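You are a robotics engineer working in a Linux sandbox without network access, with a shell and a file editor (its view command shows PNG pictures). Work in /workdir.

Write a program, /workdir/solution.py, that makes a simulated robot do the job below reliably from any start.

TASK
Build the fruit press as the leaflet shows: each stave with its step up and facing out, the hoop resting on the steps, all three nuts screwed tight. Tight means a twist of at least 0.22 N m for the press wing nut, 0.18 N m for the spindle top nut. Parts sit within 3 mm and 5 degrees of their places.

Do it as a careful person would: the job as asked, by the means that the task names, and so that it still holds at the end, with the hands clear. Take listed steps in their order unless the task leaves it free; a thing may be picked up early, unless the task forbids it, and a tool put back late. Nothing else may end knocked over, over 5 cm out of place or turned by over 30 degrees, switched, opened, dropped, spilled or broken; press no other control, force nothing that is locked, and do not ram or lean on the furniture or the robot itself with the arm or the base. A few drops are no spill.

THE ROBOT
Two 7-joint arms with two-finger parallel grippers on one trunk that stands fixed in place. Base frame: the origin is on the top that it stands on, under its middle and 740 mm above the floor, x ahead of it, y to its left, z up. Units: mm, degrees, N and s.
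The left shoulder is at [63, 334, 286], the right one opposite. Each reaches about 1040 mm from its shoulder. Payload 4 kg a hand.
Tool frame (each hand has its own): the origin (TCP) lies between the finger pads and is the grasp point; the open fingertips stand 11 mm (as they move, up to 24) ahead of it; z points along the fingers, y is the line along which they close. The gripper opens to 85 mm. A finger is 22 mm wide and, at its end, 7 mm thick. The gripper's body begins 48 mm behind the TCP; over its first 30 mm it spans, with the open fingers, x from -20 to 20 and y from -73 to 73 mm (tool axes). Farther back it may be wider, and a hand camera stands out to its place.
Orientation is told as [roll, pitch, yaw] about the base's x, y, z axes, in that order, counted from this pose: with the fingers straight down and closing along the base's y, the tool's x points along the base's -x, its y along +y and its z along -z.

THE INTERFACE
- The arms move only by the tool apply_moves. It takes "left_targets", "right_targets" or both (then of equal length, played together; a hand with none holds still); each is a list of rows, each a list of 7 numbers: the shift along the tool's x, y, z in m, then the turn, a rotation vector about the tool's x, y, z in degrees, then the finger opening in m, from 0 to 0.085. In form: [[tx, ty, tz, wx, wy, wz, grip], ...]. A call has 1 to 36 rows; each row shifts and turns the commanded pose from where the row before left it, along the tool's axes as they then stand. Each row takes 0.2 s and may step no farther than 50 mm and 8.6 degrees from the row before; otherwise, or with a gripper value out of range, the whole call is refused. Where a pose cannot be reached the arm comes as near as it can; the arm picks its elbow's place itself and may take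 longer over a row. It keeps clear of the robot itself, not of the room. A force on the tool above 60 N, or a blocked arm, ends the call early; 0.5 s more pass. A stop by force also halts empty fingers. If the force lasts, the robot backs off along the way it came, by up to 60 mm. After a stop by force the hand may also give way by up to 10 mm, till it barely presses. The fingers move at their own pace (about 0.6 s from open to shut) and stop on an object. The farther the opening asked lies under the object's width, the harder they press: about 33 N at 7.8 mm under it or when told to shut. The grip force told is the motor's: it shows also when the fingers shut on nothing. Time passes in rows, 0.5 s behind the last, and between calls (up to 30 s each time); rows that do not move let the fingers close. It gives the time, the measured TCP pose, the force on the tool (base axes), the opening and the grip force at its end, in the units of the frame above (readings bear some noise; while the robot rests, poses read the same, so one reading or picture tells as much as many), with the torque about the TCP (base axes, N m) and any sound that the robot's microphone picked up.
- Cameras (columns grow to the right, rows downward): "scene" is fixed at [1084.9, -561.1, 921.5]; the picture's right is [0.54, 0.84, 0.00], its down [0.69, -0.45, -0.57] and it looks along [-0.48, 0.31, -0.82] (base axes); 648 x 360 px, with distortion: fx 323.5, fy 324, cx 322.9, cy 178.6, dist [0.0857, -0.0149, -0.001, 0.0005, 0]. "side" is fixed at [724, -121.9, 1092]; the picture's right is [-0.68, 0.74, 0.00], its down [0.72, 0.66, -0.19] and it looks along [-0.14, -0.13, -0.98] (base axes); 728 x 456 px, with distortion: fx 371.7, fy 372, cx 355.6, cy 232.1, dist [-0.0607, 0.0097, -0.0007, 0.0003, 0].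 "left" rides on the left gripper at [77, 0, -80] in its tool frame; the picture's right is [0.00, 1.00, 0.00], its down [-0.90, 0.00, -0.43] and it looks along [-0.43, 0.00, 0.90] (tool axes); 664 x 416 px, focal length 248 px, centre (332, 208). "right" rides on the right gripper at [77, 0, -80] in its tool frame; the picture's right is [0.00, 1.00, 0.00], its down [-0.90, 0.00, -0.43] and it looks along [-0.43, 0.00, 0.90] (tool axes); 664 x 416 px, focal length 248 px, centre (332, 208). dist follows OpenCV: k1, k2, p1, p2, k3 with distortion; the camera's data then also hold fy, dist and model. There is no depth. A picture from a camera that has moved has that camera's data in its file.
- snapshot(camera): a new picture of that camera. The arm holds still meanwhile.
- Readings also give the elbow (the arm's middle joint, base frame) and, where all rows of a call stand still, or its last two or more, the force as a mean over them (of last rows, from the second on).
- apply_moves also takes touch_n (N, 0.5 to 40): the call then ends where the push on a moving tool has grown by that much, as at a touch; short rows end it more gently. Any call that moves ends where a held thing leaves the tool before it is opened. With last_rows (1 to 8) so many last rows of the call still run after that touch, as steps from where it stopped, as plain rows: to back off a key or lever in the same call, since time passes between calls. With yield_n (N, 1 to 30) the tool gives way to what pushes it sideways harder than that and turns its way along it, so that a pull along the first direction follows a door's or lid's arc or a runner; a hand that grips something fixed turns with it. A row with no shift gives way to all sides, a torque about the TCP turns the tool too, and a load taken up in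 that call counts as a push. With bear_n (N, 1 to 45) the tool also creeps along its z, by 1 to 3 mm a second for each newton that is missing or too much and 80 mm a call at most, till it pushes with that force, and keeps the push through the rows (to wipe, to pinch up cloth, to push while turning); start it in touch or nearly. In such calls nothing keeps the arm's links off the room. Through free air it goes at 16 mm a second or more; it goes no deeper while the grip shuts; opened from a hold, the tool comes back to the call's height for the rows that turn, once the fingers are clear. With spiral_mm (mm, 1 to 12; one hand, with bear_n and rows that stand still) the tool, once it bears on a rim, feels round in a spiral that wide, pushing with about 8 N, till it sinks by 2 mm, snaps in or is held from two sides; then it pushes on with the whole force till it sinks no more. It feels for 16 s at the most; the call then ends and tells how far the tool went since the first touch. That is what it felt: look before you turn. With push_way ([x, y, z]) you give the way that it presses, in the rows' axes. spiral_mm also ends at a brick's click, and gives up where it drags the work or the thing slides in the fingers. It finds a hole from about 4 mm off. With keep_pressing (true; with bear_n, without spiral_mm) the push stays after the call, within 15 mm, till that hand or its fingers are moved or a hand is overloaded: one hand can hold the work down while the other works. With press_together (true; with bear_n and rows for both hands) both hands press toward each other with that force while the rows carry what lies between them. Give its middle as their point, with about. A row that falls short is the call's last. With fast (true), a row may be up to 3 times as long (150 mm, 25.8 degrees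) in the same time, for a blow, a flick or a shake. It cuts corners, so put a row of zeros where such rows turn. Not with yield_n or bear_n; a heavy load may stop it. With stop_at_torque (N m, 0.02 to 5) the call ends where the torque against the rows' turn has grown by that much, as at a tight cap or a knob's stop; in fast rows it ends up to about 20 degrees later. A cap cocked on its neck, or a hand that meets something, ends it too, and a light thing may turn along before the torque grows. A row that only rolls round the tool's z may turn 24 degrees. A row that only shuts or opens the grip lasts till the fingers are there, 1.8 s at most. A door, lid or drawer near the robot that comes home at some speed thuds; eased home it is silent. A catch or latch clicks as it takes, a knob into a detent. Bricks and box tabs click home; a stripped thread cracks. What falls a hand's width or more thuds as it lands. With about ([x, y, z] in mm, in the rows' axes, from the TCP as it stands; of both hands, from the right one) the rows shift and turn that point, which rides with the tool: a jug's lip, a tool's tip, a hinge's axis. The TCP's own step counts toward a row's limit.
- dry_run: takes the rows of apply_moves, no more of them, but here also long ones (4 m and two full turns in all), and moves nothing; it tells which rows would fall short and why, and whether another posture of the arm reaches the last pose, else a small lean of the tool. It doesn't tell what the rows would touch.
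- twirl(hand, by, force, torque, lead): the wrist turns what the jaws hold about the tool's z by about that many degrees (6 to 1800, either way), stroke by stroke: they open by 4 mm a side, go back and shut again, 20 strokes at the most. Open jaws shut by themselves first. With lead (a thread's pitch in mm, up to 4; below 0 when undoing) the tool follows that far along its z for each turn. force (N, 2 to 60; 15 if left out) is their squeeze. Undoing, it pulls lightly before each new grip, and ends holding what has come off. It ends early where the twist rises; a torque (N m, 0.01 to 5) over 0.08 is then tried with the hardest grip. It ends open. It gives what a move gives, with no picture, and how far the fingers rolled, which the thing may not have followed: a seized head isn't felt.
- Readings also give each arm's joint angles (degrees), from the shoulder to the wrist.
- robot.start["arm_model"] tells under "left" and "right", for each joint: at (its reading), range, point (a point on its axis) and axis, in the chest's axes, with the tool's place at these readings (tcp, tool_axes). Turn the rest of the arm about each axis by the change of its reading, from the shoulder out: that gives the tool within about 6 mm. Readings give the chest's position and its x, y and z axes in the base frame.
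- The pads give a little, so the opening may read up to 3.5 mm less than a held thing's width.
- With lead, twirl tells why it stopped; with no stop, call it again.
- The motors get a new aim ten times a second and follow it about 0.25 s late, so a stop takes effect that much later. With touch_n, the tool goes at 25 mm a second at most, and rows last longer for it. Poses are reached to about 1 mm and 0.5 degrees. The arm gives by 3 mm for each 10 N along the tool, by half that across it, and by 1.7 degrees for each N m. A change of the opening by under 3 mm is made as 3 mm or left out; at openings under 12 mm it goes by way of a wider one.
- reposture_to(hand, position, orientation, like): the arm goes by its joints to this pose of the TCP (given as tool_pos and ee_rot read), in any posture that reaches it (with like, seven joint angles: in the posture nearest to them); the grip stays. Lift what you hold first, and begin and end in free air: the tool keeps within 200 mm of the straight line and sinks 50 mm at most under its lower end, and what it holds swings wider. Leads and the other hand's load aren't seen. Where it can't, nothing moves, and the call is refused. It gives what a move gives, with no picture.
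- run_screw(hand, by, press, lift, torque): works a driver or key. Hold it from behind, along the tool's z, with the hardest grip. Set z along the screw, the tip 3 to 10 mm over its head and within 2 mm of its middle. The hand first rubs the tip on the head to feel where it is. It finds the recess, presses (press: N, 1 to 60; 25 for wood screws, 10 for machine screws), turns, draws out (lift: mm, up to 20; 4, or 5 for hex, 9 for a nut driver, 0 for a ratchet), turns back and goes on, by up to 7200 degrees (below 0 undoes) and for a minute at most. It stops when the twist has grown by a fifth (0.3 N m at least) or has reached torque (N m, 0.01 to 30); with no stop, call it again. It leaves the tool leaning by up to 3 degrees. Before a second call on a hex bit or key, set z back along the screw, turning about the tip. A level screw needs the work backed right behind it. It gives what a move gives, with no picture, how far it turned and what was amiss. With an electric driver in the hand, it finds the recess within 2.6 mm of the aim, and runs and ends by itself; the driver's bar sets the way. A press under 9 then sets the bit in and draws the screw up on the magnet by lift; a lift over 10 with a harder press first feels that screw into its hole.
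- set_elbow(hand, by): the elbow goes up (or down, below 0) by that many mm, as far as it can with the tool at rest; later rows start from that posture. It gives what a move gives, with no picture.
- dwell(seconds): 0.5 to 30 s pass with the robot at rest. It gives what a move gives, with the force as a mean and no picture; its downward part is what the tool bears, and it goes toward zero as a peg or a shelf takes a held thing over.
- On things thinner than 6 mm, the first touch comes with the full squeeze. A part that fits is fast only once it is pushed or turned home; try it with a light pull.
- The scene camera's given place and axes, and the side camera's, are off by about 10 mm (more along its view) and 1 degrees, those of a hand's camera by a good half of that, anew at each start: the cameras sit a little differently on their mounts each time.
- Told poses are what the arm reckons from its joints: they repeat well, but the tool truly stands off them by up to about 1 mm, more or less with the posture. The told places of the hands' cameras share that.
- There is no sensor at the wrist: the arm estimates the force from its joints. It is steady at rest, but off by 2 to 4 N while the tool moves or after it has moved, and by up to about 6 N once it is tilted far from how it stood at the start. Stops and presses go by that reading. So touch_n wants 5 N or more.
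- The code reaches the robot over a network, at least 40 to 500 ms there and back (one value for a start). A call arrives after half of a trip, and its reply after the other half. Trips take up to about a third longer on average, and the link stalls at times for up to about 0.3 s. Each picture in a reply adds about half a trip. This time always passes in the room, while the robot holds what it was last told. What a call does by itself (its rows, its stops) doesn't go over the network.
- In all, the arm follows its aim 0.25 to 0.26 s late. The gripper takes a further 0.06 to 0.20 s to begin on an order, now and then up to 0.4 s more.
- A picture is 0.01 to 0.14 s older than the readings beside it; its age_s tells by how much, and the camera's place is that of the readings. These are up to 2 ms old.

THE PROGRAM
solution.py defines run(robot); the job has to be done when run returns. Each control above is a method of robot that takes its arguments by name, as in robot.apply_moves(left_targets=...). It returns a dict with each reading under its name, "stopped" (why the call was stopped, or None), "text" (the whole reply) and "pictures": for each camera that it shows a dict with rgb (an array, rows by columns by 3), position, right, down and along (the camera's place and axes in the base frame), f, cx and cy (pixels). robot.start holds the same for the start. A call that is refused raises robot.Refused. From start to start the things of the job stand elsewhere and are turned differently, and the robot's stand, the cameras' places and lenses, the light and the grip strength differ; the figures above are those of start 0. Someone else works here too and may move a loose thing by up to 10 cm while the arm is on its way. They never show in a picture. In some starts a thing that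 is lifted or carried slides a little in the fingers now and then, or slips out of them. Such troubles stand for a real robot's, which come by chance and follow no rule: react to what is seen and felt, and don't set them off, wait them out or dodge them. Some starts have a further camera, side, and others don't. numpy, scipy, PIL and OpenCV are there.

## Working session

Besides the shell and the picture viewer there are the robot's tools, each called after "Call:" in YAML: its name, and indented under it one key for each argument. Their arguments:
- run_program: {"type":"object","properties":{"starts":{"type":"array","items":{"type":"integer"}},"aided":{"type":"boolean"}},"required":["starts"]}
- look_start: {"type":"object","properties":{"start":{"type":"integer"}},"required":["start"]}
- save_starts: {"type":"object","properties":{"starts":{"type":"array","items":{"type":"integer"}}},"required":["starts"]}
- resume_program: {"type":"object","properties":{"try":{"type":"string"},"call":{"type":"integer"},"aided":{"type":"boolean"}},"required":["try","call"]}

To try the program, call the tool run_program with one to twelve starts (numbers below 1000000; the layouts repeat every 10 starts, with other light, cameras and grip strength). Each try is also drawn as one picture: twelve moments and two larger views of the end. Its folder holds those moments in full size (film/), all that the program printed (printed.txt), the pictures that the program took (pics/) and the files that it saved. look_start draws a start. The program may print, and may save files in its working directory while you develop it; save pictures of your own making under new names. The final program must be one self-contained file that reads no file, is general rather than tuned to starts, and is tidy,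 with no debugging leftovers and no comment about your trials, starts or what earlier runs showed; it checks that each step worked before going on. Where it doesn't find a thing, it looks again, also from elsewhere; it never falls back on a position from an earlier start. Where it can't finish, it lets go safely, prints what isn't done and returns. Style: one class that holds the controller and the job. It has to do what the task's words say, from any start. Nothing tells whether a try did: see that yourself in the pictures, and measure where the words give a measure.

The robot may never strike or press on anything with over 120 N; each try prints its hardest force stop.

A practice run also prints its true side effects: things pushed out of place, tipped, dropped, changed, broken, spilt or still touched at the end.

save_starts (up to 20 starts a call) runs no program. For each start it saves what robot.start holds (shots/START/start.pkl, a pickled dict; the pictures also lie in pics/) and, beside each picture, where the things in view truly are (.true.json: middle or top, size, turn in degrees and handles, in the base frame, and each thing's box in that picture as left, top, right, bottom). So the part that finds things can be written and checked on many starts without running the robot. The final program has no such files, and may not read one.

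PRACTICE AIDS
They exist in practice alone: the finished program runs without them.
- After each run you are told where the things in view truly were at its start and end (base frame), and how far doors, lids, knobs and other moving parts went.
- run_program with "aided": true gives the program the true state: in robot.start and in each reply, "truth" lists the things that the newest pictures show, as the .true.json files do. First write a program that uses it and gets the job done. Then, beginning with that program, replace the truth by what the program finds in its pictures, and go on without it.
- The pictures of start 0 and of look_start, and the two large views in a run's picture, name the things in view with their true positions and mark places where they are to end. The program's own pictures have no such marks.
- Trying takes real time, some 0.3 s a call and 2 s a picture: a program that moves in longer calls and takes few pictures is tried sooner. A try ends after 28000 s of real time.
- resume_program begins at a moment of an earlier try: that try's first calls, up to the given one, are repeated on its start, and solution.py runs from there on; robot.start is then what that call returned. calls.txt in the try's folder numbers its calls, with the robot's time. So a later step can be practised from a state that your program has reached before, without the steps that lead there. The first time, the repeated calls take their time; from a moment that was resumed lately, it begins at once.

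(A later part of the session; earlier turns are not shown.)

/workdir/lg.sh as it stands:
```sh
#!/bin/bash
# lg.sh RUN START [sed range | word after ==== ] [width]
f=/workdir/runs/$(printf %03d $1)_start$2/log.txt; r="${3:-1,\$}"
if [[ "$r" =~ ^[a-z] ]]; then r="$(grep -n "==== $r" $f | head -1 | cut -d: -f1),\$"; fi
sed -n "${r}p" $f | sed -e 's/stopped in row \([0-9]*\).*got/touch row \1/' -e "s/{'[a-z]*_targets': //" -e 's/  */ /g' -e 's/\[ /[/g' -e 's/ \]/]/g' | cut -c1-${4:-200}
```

```bash
cd /workdir && ./lg.sh 25 83 "wing" 200 | grep -v "match\|snap\|slid?\|peek\|run_down\|wedge\|recognise\|align\|overview" | sed -e 's/ J \[.*//' | grep -B9 -A2 Setback | head -60; echo ======; ./lg.sh 25 87 "ring" 200 | grep -v "match\|snap\|slid?\|peek\|recognise\|overview" | head -40
```

```text
PLAN wing nut right final False score -3.2 w42 grip [0.0, -2.3, 28.7] rpy [0.0, 10.0, -90.0] tilt 10->10 to [375.0, 42.3, 0.0] rpy [0.0, 0.0, 60.0] 28.3s
#298 t634.8 r travel.set_fingers 1 at [349.8 -331.9 86.9] [14.8 -13.4 -144.2] F [-0.7 -1.2 -0.1] Tz 0.19 gap 56.4 0.0
#299 t637.0 r approach.travel 8 at [367.5 -344. 92.6] [0.5 9.8 -94.5] F [-1. -0.8 -0.1] Tz 0.01 gap 56.4 0.0
 approach wing nut 0.71 n488 by [0.1, -0.0, -0.2] [-0.3, -0.5, 0.1]
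 refit wing nut 0.71 n171 by [0.1, 0.1, -0.0] [-0.2, -0.2, -0.1]
#301 t640.3 r fetch.grasp 4 10 at [366.2 -343.9 35.6] [-0.2 10. -95.3] F [-1. -0.8 -0.2] Tz 0.11 gap 56.4 0.0
#302 t641.4 r squeeze.set_fingers 1 at [366.2 -343.9 35.9] [-0.2 10. -95.3] F [-0.8 -0.9 0.3] Tz 0.13 gap 41.5 38.2
#303 t642.7 r advance.fetch 2 at [366.5 -344.4 66.5] [-0.2 10. -95.3] F [-1.4 -1.4 -0.3] Tz -0.06 gap 31.2 0.1
 >> ['stopped in row 2 (right hand): the held thing left the tool; the commanded pose is now the measured one']
Setback with the wing nut: it did not come up with the hand.
#304 t643.9 r let_go.set_fingers 1 at [366.5 -344.4 66.4] [-0.2 10. -95.3] F [-1.5 -1.4 -0.3] Tz -0.07 gap 56.4 0.0
#305 t645.0 r let_go.rise 2 at [366.3 -344.5 96.1] [-0.1 10. -95.3] F [-1.6 -1. 0.1] Tz -0.16 gap 56.4 0.0
--
PLAN wing nut right final False score -1.3 w16.0R grip [-8.4, 25.0, -1.7] rpy [134.9, 23.7, -106.7] tilt 40->40 to [348.6, 36.7, 20.8] rpy [127.4, -0.4, 132.0] 57.2s
#383 t909.3 r travel.set_fingers 1 at [143.9 -230.1 77.2] [-17.4 -27.7 -128.4] F [-0.5 0.8 1.2] Tz 0.13 gap 23.5 0.1
#384 t913.9 r approach.travel 19 at [113.6 -203.8 90.6] [-31. 27. 14.1] F [-0.3 0.1 1.2] Tz 0.03 gap 23.5 0.0
 approach wing nut 0.67 n329 by [-0.0, 0.0, 0.0] [0.1, -0.0, 0.0]
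 refit wing nut 0.52 n24 by [-0.2, 0.2, 0.0] [0.0, -0.0, 0.0]
#386 t917.0 r fetch.grasp 4 10 at [112.5 -204.4 36.] [-30.5 27.3 14.3] F [-1.1 -0.1 0.7] Tz 0.24 gap 23.5 0.1
#387 t918.5 r squeeze.set_fingers 1 at [111.9 -204.3 36.6] [-30.5 27.4 13.7] F [-3.4 0.1 3.] Tz 0.11 gap 0.0 33.8
#388 t919.8 r grasp.set_fingers 1 at [112.9 -203.8 35.7] [-30.8 27. 13.6] F [-0.7 -0.3 0.7] Tz 0.13 gap 24.0 0.0
#389 t920.8 r grasp.rise 2 at [113.1 -203.9 80.5] [-30.2 27.1 14.] F [-1.4 -0.1 0.8] Tz 0.11 gap 24.0 0.1
Setback with the wing nut: the fingers did not get hold of it.
#391 t923.8 r travel.set_fingers 1 at [158.1 -181.8 61.2] [-7.7 23.4 27.3] F [-0.6 -1. 1.4] Tz 0.1 gap 85.2 0.1
EXAMINED wing nut True [129.6, -213.8, 16.2] rpy [-132.9, -0.5, 81.4]
PLAN wing nut right final False score -1.0 w18.0R grip [2.9, -25.6, -2.9] rpy [-134.7, -20.7, -119.3] tilt 30->30 to [361.7, 40.8, 17.2] rpy [-132.9, -0.5, 81.4] 65.0s
#395 t961.1 r travel.set_fingers 1 at [139.2 -219.3 77.1] [-17.4 -27.6 -128.] F [0.2 0.8 0.9] Tz 0.11 gap 25.9 0.1
#396 t962.8 r approach.travel 5 at [114.9 -208.8 91.8] [21.9 -20.6 -159.2] F [0.1 -0.9 1.1] Tz 0.04 gap 25.9 0.1
 approach wing nut 0.63 n432 by [-0.0, -0.1, 0.0] [-0.4, -0.1, -0.2]
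 refit wing nut 0.68 n142 by [-0.0, -0.7, 0.0] [-0.1, -0.1, -0.1]
#398 t966.0 r fetch.grasp 4 10 at [114.9 -209.6 37.5] [22.9 -21.1 -159.5] F [-0.2 -0.2 1.6] Tz 0.19 gap 25.9 0.1
#399 t967.2 r squeeze.set_fingers 1 at [114.2 -209.6 38.] [23.2 -20.8 -159.6] F [-2.1 -0.3 2.2] Tz 0.02 gap 0.0 33.6
#400 t968.5 r grasp.set_fingers 1 at [114.9 -210.1 36.9] [23.2 -20.8 -159.6] F [0.7 -0.5 1.4] Tz 0.05 gap 25.9 0.0
#401 t969.6 r grasp.rise 2 at [115.2 -209.7 82.7] [23. -20.7 -159.6] F [-0.5 0. 0.6] Tz 0.15 gap 25.9 0.1
Setback with the wing nut: the fingers did not get hold of it.
#403 t976.9 r travel.set_fingers 1 at [105.8 -170.1 64.7] [8.7 19.4 123.2] F [-1.2 -0.2 1.6] Tz 0.12 gap 85.2 0.0
EXAMINED wing nut True [133.1, -214.1, 16.9] rpy [135.9, -0.0, -112.5]
======
==== ring: call 29, t65.2, real 230 s, cpu 39 s, 224 MB
EXAMINED ring True [850.0, -171.5, 8.0] rpy [0.0, -0.0, 168.9]
PLAN ring right final False score -6.6 w24.5 grip [6.8, 50.8, 32.0] rpy [0.0, 18.0, -0.0] tilt 18->18 to [430.7, 57.3, 0.0] rpy [0.0, 0.0, 0.0] 14.0s
#34 t114.5 r travel.set_fingers 1 at [813.5 -242.6 163.3] [-28.5 -2.7 140.2] F [-0.2 -1.7 2.5] Tz -0.16 gap 40.7 0.1 J [-13 63 -33 42 6 62 -42]
#35 t117.3 r approach.travel 6 at [834.2 -220.2 95.6] [-0.2 17.8 168.7] F [0.3 2.6 -1.2] Tz -0.22 gap 40.7 0.0 J [6 68 -18 35 26 63 -31]
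 approach ring 0.75 n1777 by [0.1, -0.0, 0.9] [-0.1, 0.0, -0.0]
 refit ring 0.75 n487 by [0.2, 0.1, 0.3] [0.4, 0.2, -0.1]
#37 t121.4 r fetch.grasp 4 10 at [833. -220.1 39.6] [-0.2 17.8 168.7] F [1. 2. 2.4] Tz -0.12 gap 40.7 0.0 J [6 70 -17 39 27 57 -32]
#38 t123.1 r squeeze.set_fingers 1 at [832.8 -220.1 39.6] [-0.1 17.8 168.8] F [1.6 1.9 3.1] Tz -0.06 gap 20.9 29.2 J [6 71 -17 39 27 57 -32]
#39 t124.3 r advance.fetch 2 at [832.8 -220.6 69.4] [-0.1 17.7 168.8] F [2.9 1.2 -3.4] Tz -0.12 gap 20.5 28.9 J [6 69 -17 37 26 60 -31]
 check_hold ring 0.63 n439 by [-0.5, 0.1, 0.9] [0.2, -0.0, 0.2]
#41 t133.3 r set_down.travel 32 at [439.6 108.6 61.3] [0.6 18.1 -0.4] F [1. 1.4 0.1] Tz 0.08 gap 20.5 29.9 J [23 71 -57 56 38 82 114]
 check_hold ring 0.44 n440 by [0.3, -0.4, -0.8] [-0.1, 0.0, 0.4]
 refit rack 0.13 n20 by [0.3, 0.1, 0.0] [0.0, 0.0, -0.1]
#43 t136.2 r advance.set_down 2 6 at [437.7 108.2 31.8] [0.2 17.8 0.] F [-0.1 2.7 3.2] Tz 0.21 gap 20.5 29.4 J [23 74 -57 57 40 80 114]
#44 t137.7 r let_go.set_fingers 1 at [437.7 108.1 32.] [0.3 17.7 0.] F [0.4 3.2 0.7] Tz 0.1 gap 39.9 0.1 J [23 74 -57 57 40 80 114]
#45 t139.0 r let_go.rise 2 at [438. 108. 68.5] [0.3 17.7 0.] F [2.3 2.6 1.7] Tz -0.06 gap 39.9 0.1 J [23 71 -58 56 38 83 114]
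#47 t142.5 r travel.set_fingers 1 at [470. 56.8 172.8] [-7.3 15.2 -32.6] F [2.5 3.1 0.5] Tz 0.26 gap 85.1 0.1 J [18 60 -54 55 29 90 90]
EXAMINED ring True [430.8, 57.7, 0.0] rpy [-0.0, -0.0, 0.3]
PLAN ring right final True score 2.8 w24.5 grip [23.1, 45.3, 29.1] rpy [0.0, 0.0, -27.0] tilt 0->0 to [550.7, -182.7, 30.0] rpy [0.0, 0.0, -9.6] 7.4s
#51 t156.7 r travel.set_fingers 1 at [511.5 -32.7 125.5] [-36.6 36.2 -102.4] F [0.8 -1. 2.] Tz -0.23 gap 40.3 0.1 J [-12 70 -56 67 4 74 65]
#52 t160.7 r travel.swing_to at [453.7 103.1 180.2] [0. 0.3 -26.7] F [2.1 0.5 1.8] Tz -0.11 gap 40.3 0.1 J [48 43 2 66 -1 71 107]
#53 t162.1 r approach.travel 3 at [454.5 103.2 84.5] [0. -0.1 -26.8] F [1.3 -0.3 1.7] Tz 0.01 gap 40.3 0.0 J [48 49 0 73 0 58 106]
 approach ring 0.67 n1923 by [-0.7, 0.1, 0.4] [-0.2, -0.1, -0.1]
 refit ring 0.79 n608 by [-0.2, -0.1, 0.2] [-0.3, 0.0, -0.0]
#55 t165.6 r fetch.grasp 4 10 at [453.1 102.3 28.3] [-0.3 -0.5 -26.7] F [0.9 0.7 2.8] Tz 0.04 gap 40.3 0.0 J [48 54 0 75 0 52 105]
#56 t166.9 r squeeze.set_fingers 1 at [453. 102.6 29.4] [-0.3 -0.5 -26.7] F [2.2 1.7 2.4] Tz 0.19 gap 13.7 0.1 J [48 54 0 75 0 52 105]
#57 t168.2 r grasp.set_fingers 1 at [453. 102.6 29.3] [-0.3 -0.5 -26.7] F [2.1 1.7 2.5] Tz 0.17 gap 40.3 0.1 J [48 54 0 75 0 52 105]
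#58 t169.3 r grasp.rise 2 at [452.7 102.5 73.9] [-0.3 -0.5 -26.7] F [0.9 0.4 1.7] Tz -0.09 gap 40.3 0.2 J [48 50 1 73 0 57 106]
Setback with the ring: the fingers did not get hold of it.
#60 t172.9 r travel.set_fingers 1 at [450.8 46.5 175.7] [-0.2 11.8 -30.2] F [1.4 -0.3 2.1] Tz 0.04 gap 85.1 0.0 J [35 41 -6 72 -8 71 114]
EXAMINED ring True [343.0, 24.9, 0.0] rpy [0.0, -0.0, -0.7]
EXAMINED ring True [343.0, 24.9, 0.0] rpy [0.0, -0.0, -0.7]
PLAN ring right final True score 2.6 w24.5 grip [23.1, 45.3, 29.1] rpy [0.0, 0.0, -27.0] tilt 0->0 to [550.7, -182.7, 30.0] rpy [0.0, 0.0, -9.6] 9.4s
#68 t204.3 r travel.set_fingers 1 at [333.9 55.4 175.3] [-10.4 0.4 -3.6] F [0.9 2.4 0.8] Tz -0.05 gap 40.7 0.0 J [53 36 -8 82 10 72 113]
#69 t206.0 r approach.travel 4 at [367.1 69. 83.6] [0.2 -0.3 -27.5] F [0.4 -0.1 1.5] Tz 0.08 gap 40.7 0.1 J [51 40 -3 92 3 47 98]
 approach ring 0.69 n1909 by [-0.2, 0.2, 0.6] [0.2, -0.1, -0.0]
 refit ring 0.79 n605 by [0.0, -0.1, 0.1] [-0.3, 0.1, -0.1]
#71 t209.7 r fetch.grasp 4 10 at [365.5 70.6 29.6] [-0.3 -0.1 -27.9] F [2.5 1.4 1.2] Tz 0.2 gap 40.7 0.0 J [51 46 -3 94 4 41 96]
#72 t210.9 r squeeze.set_fingers 1 at [365.5 70.5 29.5] [-0.3 -0.1 -27.9] F [2.5 1.6 0.6] Tz 0.23 gap 23.9 29.1 J [51 46 -3 94 4 41 96]
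```

```bash
cd /workdir; ls; wc -l src/*.py; cat mk.sh
```

```text
__pycache__
ba.py
base.py
cov.py
cov2.py
dev.py
exp
fake.py
harness.py
harness_old.py
kin.py
lg.sh
mk.sh
mounts19.pkl
mounts_pads.pkl
mounts_true.pkl
nuts0.pkl
pics
runs
shots
solution.py
src
src_old1
src_old2
src_old3
src_old4
src_old5
src_old6
src_old7
src_old8
start0
sum22.py
t1.py
t10.py
t11.py
t12.py
t13.py
t14.py
t15.py
t16.py
t17.py
t18.py
t19.py
t2.py
t20.py
t21.py
t22.py
t23.py
t24.py
t25.py
t26.py
t27.py
t28.py
t29.py
t3.py
t30.py
t31.py
t32.py
t33.py
t34.py
t35.py
t36.py
t37.py
t38.py
t39.py
t4.py
t40.py
t41.py
t42.py
t43.py
t44.py
t45.py
t46.py
t47.py
t48.py
t49.py
t5.py
t50.py
t51.py
t52.py
t53.py
t54.py
t55.py
t56.py
t57.py
t58.py
t59.py
t6.py
t60.py
t61.py
t62.py
t63.py
t64.py
t65.py
t66.py
t67.py
t68.py
t69.py
t7.py
t70.py
t71.py
t72.py
t73.py
t8.py
t9.py
tool.py
util.py
v
worlds
   342 src/a_geometry.py
   105 src/b_parts.py
   282 src/c_vision.py
   214 src/d_arm.py
   198 src/d_grips.py
  1113 src/e_control.py
     4 src/z_run.py
  2258 total
#!/bin/bash
# mk.sh        -> final solution.py ; mk.sh dev [experiment.py] -> with logging harness
cd /workdir
if [ -n "$1" ]; then cat src/[a-y]_*.py harness.py $2 > solution.py; else cat src/*.py > solution.py; fi
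python -c "import ast;ast.parse(open('/workdir/solution.py').read())"
```

```bash
cd /workdir; cat src/a_geometry.py src/b_parts.py
```

```text
"""Builds the fruit press: ring, staves, hoop, plunger, beam, wing nuts, turning bar, top nut.

Units are mm, degrees and N. Poses are 4 x 4 matrices in the robot's base frame.
"""
from itertools import product
from types import SimpleNamespace as Record

import cv2
import numpy as np
from scipy import ndimage
from scipy.optimize import linear_sum_assignment
from scipy.spatial import ConvexHull
from scipy.spatial.transform import Rotation

X, Y, Z = np.eye(3)


def altered(record, **changes):
    return Record(**{**vars(record), **changes})


# ---------------------------------------------------------------- poses

def unit(v):
    v = np.asarray(v, float)
    return v / np.maximum(np.linalg.norm(v, axis=-1, keepdims=True), 1e-12)


def shift(x=0.0, y=0.0, z=0.0):
    T = np.eye(4)
    T[:3, 3] = x, y, z
    return T


def turn(axis, angle=1.0):
    """Turn by the rotation vector axis * angle."""
    T = np.eye(4)
    T[:3, :3] = cv2.Rodrigues(np.radians(np.asarray(axis, float) * angle))[0]
    return T


def frame(origin, z, x):
    """Pose at origin with this z axis, and its x axis as near to x as can be."""
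    T = shift(*origin)
    z = unit(z)
    y = unit(np.cross(z, x))
    T[:3, :3] = np.stack([np.cross(y, z), y, z], axis=1)
    return T


def inverse(T):
    return np.linalg.inv(T)


def place(T, points):
    return np.asarray(points, float) @ T[:3, :3].T + T[:3, 3]


def place_balls(poses, balls):
    """The balls (rows of centre and radius) as they lie at each of these poses."""
    centres = balls[:, :3] @ poses[:, :3, :3].transpose(0, 2, 1) + poses[:, None, :3, 3]
    return np.dstack([centres, np.broadcast_to(balls[:, 3], centres.shape[:2])])


def about(point, T):
    """The turn T, made about a point."""
    return shift(*point) @ T @ shift(*-np.asarray(point, float))


def rotation_vector(R):
    return Rotation.from_matrix(R[:3, :3]).as_rotvec(degrees=True)


def heading(angle):
    return np.array([np.cos(np.radians(angle)), np.sin(np.radians(angle)), 0.0])


def bearing(v):
    return float(np.degrees(np.arctan2(v[1], v[0])))


def angle_between(a, b):
    return float(np.degrees(np.arccos(np.clip(unit(a) @ unit(b), -1, 1))))


def distance(a, b):
    return float(np.linalg.norm(np.asarray(a, float) - b))


def swing(a, b):
    """The rotation vector that takes direction a to b."""
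    return unit(np.cross(a, b)) * angle_between(a, b)


def lifted(T, height):
    return shift(z=height) @ T


def blend(A, B, stride=40.0, angle=8.0, long_way=False):
    """Poses after A up to B: z leans over the short way, while the pose rolls about it."""
    lean = swing(A[:3, 2], B[:3, 2])
    roll = bearing((turn(lean) @ A)[:3, :3].T @ B[:3, 0])
    if long_way:
        roll -= np.copysign(360, roll)
    count = int(max(distance(A[:3, 3], B[:3, 3]) / stride, np.hypot(np.linalg.norm(lean), roll) / angle)) + 1
    shares = np.arange(1, count + 1)[:, None] / count
    leans, rolls = (Rotation.from_rotvec(shares * v, degrees=True).as_matrix() for v in (lean, roll * Z))
    poses = np.tile(np.eye(4), (count, 1, 1))
    poses[:, :3, :3] = leans @ A[:3, :3] @ rolls
    poses[:, :3, 3] = A[:3, 3] + shares * (B[:3, 3] - A[:3, 3])
    return poses


def bowed(A, B, aside, **steps):
    """Poses from A to B, whose way bulges this far to its left."""
    poses = np.array([A, *blend(A, B, **steps)])
    poses[:, :3, 3] += aside * np.sin(np.linspace(0, np.pi, len(poses)))[:, None] * unit(np.cross(Z, (B - A)[:3, 3]))
    return poses


def through(start, poses, **steps):
    """The way from start through these poses, in small steps."""
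    return np.concatenate([blend(A, B, **steps) for A, B in zip([start, *poses], poses)])


def apart(A, B):
    """Distance and angle between two poses."""
    return distance(A[:3, 3], B[:3, 3]), float(np.linalg.norm(rotation_vector(inverse(A) @ B)))


def both_ways(*values):
    return sorted({*values, *(-v for v in values)})


def spun(step, end=360):
    return [turn(Z, a) for a in range(0, end, step)]


def attitudes(step, rolls):
    """Turns that point z every way, with each of these rolls about it."""
    return [turn(Z, slew) @ turn(X, lean) @ roll for lean in range(0, 181, step) for roll in rolls
            for slew in np.linspace(0, 360, max(1, round(360 * np.sin(np.radians(lean)) / step)), endpoint=False)]


def grid(radius, step, heights=(0,)):
    ticks = np.arange(-(radius // step), radius // step + 1) * step
    return np.array([p for p in product(ticks, ticks, heights) if np.hypot(*p[:2]) <= radius], float)


def outside(outline, points):
    """How far the points lie outside the convex hull of the outline's points, seen from above."""
    sides = ConvexHull(outline[:, :2]).equations
    return (points[..., :2] @ sides[:, :2].T + sides[:, 2]).max(axis=-1)


# ---------------------------------------------------------------- shapes
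#
# A shape holds what a camera can see of a thing and what a hand can bump into:
#   edges   rows of point, direction and the normals of the two faces that meet there
#   cones   rows of two axis points and two radii, whose outlines depend on the view
#   solids  convex pieces, each an array of corner points

def shape(edges=(), cones=(), solids=()):
    return Record(edges=np.reshape(edges, (-1, 4, 3)), cones=np.reshape(cones, (-1, 8)),
                  solids=[np.asarray(s, float) for s in solids], hulls=None)


def join(*shapes):
    return shape(np.concatenate([s.edges for s in shapes]), np.concatenate([s.cones for s in shapes]),
                 [solid for s in shapes for solid in s.solids])


def moved(s, T):
    edges = s.edges @ T[:3, :3].T
    edges[:, 0] += T[:3, 3]
    cones = np.c_[place(T, s.cones[:, :3]), place(T, s.cones[:, 3:6]), s.cones[:, 6:]]
    return shape(edges, cones, [place(T, solid) for solid in s.solids])


def bulk(s):
    """The shape without anything to match in a picture."""
    return shape(solids=s.solids)


def cropped(s, centre, radius):
    """The shape with only those edges and outlines that lie near the centre."""
    edges, cones = (np.linalg.norm(points - centre, axis=1) < radius for points in (s.edges[:, 0], s.cones[:, 3:6]))
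    return shape(s.edges[edges], s.cones[cones], s.solids)


def corners(s, T=np.eye(4)):
    return place(T, np.concatenate(s.solids))


def grounded(s, T, height=0.0):
    """The pose, raised or lowered till the shape's lowest point is at this height."""
    return lifted(T, height - corners(s, T)[:, 2].min())


def line(a, b, n1, n2, step):
    a, b = np.asarray(a, float), np.asarray(b, float)
    count = max(1, round(distance(a, b) / step))
    return [(a + (b - a) * (i + 0.5) / count, unit(b - a), n1, n2) for i in range(count)]


def rectangle(width, depth, x=0.0, y=0.0):
    return np.array([(-1, -1), (1, -1), (1, 1), (-1, 1)]) * (width / 2, depth / 2) + (x, y)


def circle(radius, count=24, x=0.0, y=0.0):
    angles = np.linspace(0, 2 * np.pi, count, endpoint=False)
    return np.c_[x + radius * np.cos(angles), y + radius * np.sin(angles)]


def rim(outline, z, face=1, hole=False, step=3.0):
    """Edges round an anticlockwise outline on a face that looks up (1) or down (-1)."""
    edges = []
    for a, b in zip(outline, np.roll(outline, -1, axis=0)):
        side = unit([b[1] - a[1], a[0] - b[0], 0])
        edges += line([*a, z], [*b, z], face * Z, face * Z if hole else side, step)
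    return shape(edges)


def tier(outline, z):
    return np.c_[outline, np.full(len(outline), z)]


def polytope(*tiers, step=3.0):
    """The convex hull of these sets of points, with its sharp edges."""
    points = np.vstack(tiers)
    hull, edges = ConvexHull(points), []
    for face, (triangle, neighbours) in enumerate(zip(hull.simplices, hull.neighbors)):
        for far_corner, neighbour in enumerate(neighbours):
            n1, n2 = hull.equations[[face, neighbour], :3]
            if face < neighbour and n1 @ n2 < 0.9:
                edges += line(*points[np.delete(triangle, far_corner)], n1, n2, step)
    return shape(edges, solids=[points])


def prism(outline, z0, z1, step=3.0):
    return polytope(tier(outline, z0), tier(outline, z1), step=step)


def box(width, depth, z0, z1, x=0.0, y=0.0, step=3.0):
    return prism(rectangle(width, depth, x, y), z0, z1, step)


def rod(r0, r1, z0, z1, ends=(1, -1), step=3.0):
    """A cylinder or cone on the z axis, with rims at the named ends (1 top, -1 foot)."""
    solid = [(*p, z) for r, z in ((r0, z0), (r1, z1)) for p in circle(r, 12 if r0 < 20 else 24)]
    body = shape(cones=[0, 0, z0, 0, 0, z1, r0, r1], solids=[solid])
    rims = [rim(circle(r, max(16, int(6.3 * r / step))), z, face, step=99)
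            for r, z, face in ((r1, z1, 1), (r0, z0, -1)) if face in ends]
    return join(body, *rims)


def tube(inner, outer, z0, z1, step=3.0):
    count = int(6.3 * outer / step)
    sector = [(*(r * heading(a)[:2]), z) for r in (inner + 0.4, outer) for a in (-7.5, 7.5) for z in (z0, z1)]
    body = shape(cones=[0, 0, z0, 0, 0, z1, outer, outer],
                 solids=[place(turn(Z, a), sector) for a in range(0, 360, 15)])
    return join(body, *[rim(circle(r, count), z, face, hole=r == inner, step=99)
                        for r in (inner, outer) for z, face in ((z1, 1), (z0, -1))])


def hulls(s):
    """Face planes, bounding boxes and bounding spheres of a shape's solids."""
    if s.hulls is None:
        faces = [np.unique(ConvexHull(solid).equations.round(4), axis=0) for solid in s.solids]
        most = max(len(f) for f in faces)
        centres = np.array([solid.mean(axis=0) for solid in s.solids])
        lows, highs = (np.array([end(solid, axis=0) for solid in s.solids]) for end in (np.min, np.max))
        s.hulls = Record(
            planes=np.array([np.vstack([f] + [f[:1]] * (most - len(f))) for f in faces]), centres=centres,
            lows=lows, highs=highs, low=lows.min(axis=0), high=highs.max(axis=0),
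            radii=np.array([np.linalg.norm(solid - c, axis=1).max() for solid, c in zip(s.solids, centres)]))
    return s.hulls


def hidden(s, T, eye, points):
    """Which points the shape at pose T hides from the eye."""
    h, back = hulls(s), inverse(T)
    eye, points = place(back, eye), place(back, points)
    rays = points - eye
    along = np.clip((h.centres - eye) @ rays.T / (rays ** 2).sum(axis=1), 0, 1)
    gaps = np.linalg.norm(eye + along[..., None] * rays - h.centres[:, None], axis=2)
    solid, ray = np.nonzero(gaps < h.radii[:, None])
    planes = h.planes[solid]
    start = planes[..., :3] @ eye + planes[..., 3] + 0.3
    slope = np.einsum("nfk,nk->nf", planes[..., :3], rays[ray])
    slope[slope == 0] = 1e-9
    cut = -start / slope
    enter = np.where(slope < 0, cut, 0).max(axis=1, initial=0)
    leave = np.where(slope > 0, cut, 1).min(axis=1, initial=1)
    result = np.zeros(len(points), bool)
    result[ray[enter < leave]] = True
    return result


def gaps_to(s, T, balls, enough):
    """For each set of balls (rows of centre and radius), its distance to the shape at pose T."""
    h = hulls(s)
    result = np.full(len(balls), float(enough))
    centres = place(inverse(T), balls[..., :3])
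    outside = np.maximum(h.low - centres, centres - h.high).max(axis=-1)
    which, ball = np.nonzero(outside - balls[..., 3] < enough)
    centres, radii = centres[which, ball], balls[which, ball, 3]
    for planes, low, high in zip(h.planes, h.lows, h.highs):
        rough = np.linalg.norm(np.maximum(np.maximum(low - centres, centres - high), 0), axis=1)
        near = rough - radii < enough
        if near.any():
            depth = (centres[near] @ planes[:, :3].T + planes[:, 3]).max(axis=1)
            np.minimum.at(result, which[near], np.where(depth > 0, np.maximum(depth, rough[near]), depth) - radii[near])
    return result


def visible_edges(s, T, eye, others=(), most=1500):
    """Points and directions, in the shape's frame, of the edges and outlines that the eye sees."""
    local = place(inverse(T), eye)
    facing = (np.einsum("nfk,nk->nf", s.edges[:, 2:], unit(local - s.edges[:, 0])) > 0.03).any(axis=1)
    points, ways = [s.edges[facing, 0]], [s.edges[facing, 1]]
    for cone in s.cones:
        a, b, ra, rb = cone[:3], cone[3:6], cone[6], cone[7]
        axis, length = unit(b - a), distance(a, b)
        height = (local - a) @ axis
        out = local - a - height * axis
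        cos = (ra + (rb - ra) * height / length) / max(np.linalg.norm(out), 1e-6)
        if abs(cos) < 0.97:
            count = max(2, int(length / 2.5))
            for side in (1, -1):
                radial = cos * unit(out) + side * np.sqrt(1 - cos ** 2) * np.cross(axis, unit(out))
                way = b - a + (rb - ra) * radial
                points.append(a + ra * radial + np.outer((np.arange(count) + 0.5) / count, way))
                ways.append(np.tile(unit(way), (count, 1)))
    points, ways = np.concatenate(points), np.concatenate(ways)
    some = np.linspace(0, len(points) - 1, min(most, len(points))).astype(int)
    points, ways = points[some], ways[some]
    for other, pose in [(s, T), *others]:
        keep = ~hidden(other, pose, eye, place(T, points))
        points, ways = points[keep], ways[keep]
    return points, ways



# ---------------------------------------------------------------- the shapes of the things
#
# Each part's frame has z up as it stands in the finished press, with the origin in its foot.
# The base's x runs from post to post and its spout points along -y.

MAT_TOP, BLOCK_TOP, RAIL_TOP, PAN_FLOOR = 8.0, 18.0, 20.0, 30.0
POST_X, POST_SHOULDER, POST_TOP = 82.0, 170.0, 203.0
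RING_HEIGHT, SLOT_RADIUS = 17.0, 50.0
STAVE_HEIGHT, STAVE_STEP = 102.0, 88.0
HOOP_HEIGHT, BAR_HEIGHT = 26.0, 12.0
BEAM_HEIGHT, SQUARE_FOOT, SQUARE_TOP, SPINDLE_TOP = 16.0, 60.5, 71.0, 86.5
THREAD_PITCH = 1.25

# The ring's slots in the order of filling, those away from the spout first. A stave's step looks along its -y.
SLOTS = [turn(Z, angle + 90) @ shift(y=-SLOT_RADIUS) for angle in (18, 90, 162, 54, 126, 198, 270, 342, 234, 306)]
RACK_SLOTS = [shift(x, y, MAT_TOP) for x in range(-104, 105, 52) for y in (-35, 35)]
RACK_REST = shift(0, 107, 53.6)


def base_shape():
    def oval(a, b):
        points = circle(1, 72)
        return points * (a, b) / (np.abs(points) ** 5).sum(axis=1, keepdims=True) ** 0.2

    outer, inner, top = oval(111.5, 82), oval(106.5, 77), 37.9
    edges = join(prism(outer, 22, top, step=5), rim(inner, top, hole=True, step=5)).edges
    at_spout = (np.abs(edges[:, 0, 0]) < 12) & (edges[:, 0, 1] < 0)
    walls = [[(*p, z) for p in (*outer[[i - 3, i]], *inner[[i - 3, i]]) for z in (0, top)] for i in range(0, 72, 3)]
    floor = [(*p, z) for p in inner[::3] for z in (0, PAN_FLOOR)]
    post = join(rod(7.9, 7.9, PAN_FLOOR, 167, ends=(1,)), rod(3.9, 3.9, 167, 199, ends=()),
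                rod(3.9, 2, 199, POST_TOP, ends=()))
    return join(shape(edges[~at_spout], solids=[*walls, floor]), box(20, 22, 24, top - 2, y=-92.5),
                moved(post, shift(POST_X)), moved(post, shift(-POST_X)))


def ring_shape():
    slot = rim(rectangle(24, 12), RING_HEIGHT, hole=True)
    ear = join(box(37.3, 26, 0, 10, x=76.65), rim(circle(8.9, 20, POST_X), 10, hole=True))
    return join(tube(40, 63, 0, RING_HEIGHT), ear, moved(ear, turn(Z, 180)), *[moved(slot, T) for T in SLOTS])


def stave_shape():
    plank, tongue, tip = rectangle(24, 12), rectangle(24, 6, y=3), rectangle(19.6, 1.6, y=3)
    s = join(polytope(tier(rectangle(21, 9), 0), tier(plank, 2.5), tier(plank, STAVE_STEP), step=2),
             polytope(tier(tongue, STAVE_STEP), tier(tongue, 98), tier(tip, STAVE_HEIGHT), step=2))
    seam = np.isclose(s.edges[:, 0, 2], STAVE_STEP) & (s.edges[:, 0, 1] > 0.1)
    return shape(s.edges[~seam], solids=s.solids)


def plunger_shape():
    return join(rod(39.4, 39.4, 0, 15.6), rod(12.3, 12.3, 15.6, 89, ends=()), rod(12.35, 12.35, 89, 92))


def beam_shape():
    holes = [rim(circle(4.5, 16, x), BEAM_HEIGHT, hole=True) for x in (POST_X, -POST_X)]
    spindle = join(rod(8.1, 8.1, -42.5, 0, ends=(-1,)), rod(13.2, 13.2, BEAM_HEIGHT, 24.2),
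                   rod(8.1, 8.1, 24.2, 55.3, ends=()), rod(9.5, 9.5, 55.3, SQUARE_FOOT, step=2),
                   box(10, 10, SQUARE_FOOT, SQUARE_TOP, step=2), rod(3.1, 3.1, SQUARE_TOP, 82.5, ends=()),
                   rod(3.1, 1.5, 82.5, SPINDLE_TOP, ends=()))
    return join(box(195.5, 28, 0, BEAM_HEIGHT), *holes, spindle)


def bar_shape():
    arm = join(rod(3, 3, 14, 36, ends=()), rod(3.4, 6, 36, 39, ends=(-1,)), rod(6, 6, 39, 62, ends=()),
               rod(6, 3.35, 62, 65, ends=(1,)))
    holes = [rim(rectangle(10.6, 10.6), z, face, hole=True, step=2) for z, face in ((BAR_HEIGHT, 1), (0, -1))]
    return join(box(26.8, 26.8, 0.6, BAR_HEIGHT - 0.6, step=2), *holes,
                *[moved(arm, shift(z=BAR_HEIGHT / 2) @ turn(Y, a)) for a in (90, -90)])


def bore(radius, height):
    return join(*[rim(circle(radius, 16), z, face, hole=True) for z, face in ((height, 1), (0, -1))])


def wing_nut_shape():
    outline = [(7.2, 3.3), (12.5, 4), (20.9, 15.3), (19.2, 20.8), (13.6, 21.7), (7.2, 11)]
    wing = moved(prism(outline, -1.85, 1.85, step=1.5), turn(X, 90))
    return join(rod(8.8, 8.8, 0, 11, step=1.5), bore(3.8, 11), wing, moved(wing, turn(Z, 180)))


def top_nut_shape():
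    return join(rod(13.6, 13.6, 5.7, 15.4, step=1.5), rod(13.6, 12.7, 15.4, 16.3, ends=(1,), step=1.5),
                rod(9, 9, 0, 5.7, ends=(-1,), step=1.5), bore(4.2, 16.3))


def rack_shape():
    """The rack's frame lies on the table amid its ten slots."""
    rails = [box(248, 22, MAT_TOP, RAIL_TOP, y=y, step=6) for y in (35, -35)]
    pegs = [moved(rod(3.2, 3.2, MAT_TOP, 17, ends=(1,)), shift(x, -110)) for x in (110, -110)]
    rests = [box(12, 41, MAT_TOP, 58, x=x, y=107, step=6) for x in (58, -58)]
    return join(box(270, 280, 0, MAT_TOP, y=-5, step=6), *rails, *pegs, *rests, box(24, 24, MAT_TOP, BLOCK_TOP, y=-110))


def leaflet_shape():
    """A board that leans back toward +y on a wedge."""
    board = moved(box(442, 3, 0, 306, y=1.5, step=8), turn(X, -30))
    return join(board, shape(solids=[np.vstack([board.solids[0], board.solids[0] * (1, 1, 0)])]))


def stand_shape(arms):
    """The robot's camera mast and the pedestals of its arms."""
    pedestals = [moved(rod(58, 74, 0, arm.points[1, 2] + 50), shift(*arm.points[0, :2])) for arm in arms]
    return bulk(join(rod(46, 46, 0, 52), rod(32, 32, 52, 210), rod(22, 22, 210, 1100), *pedestals))
```

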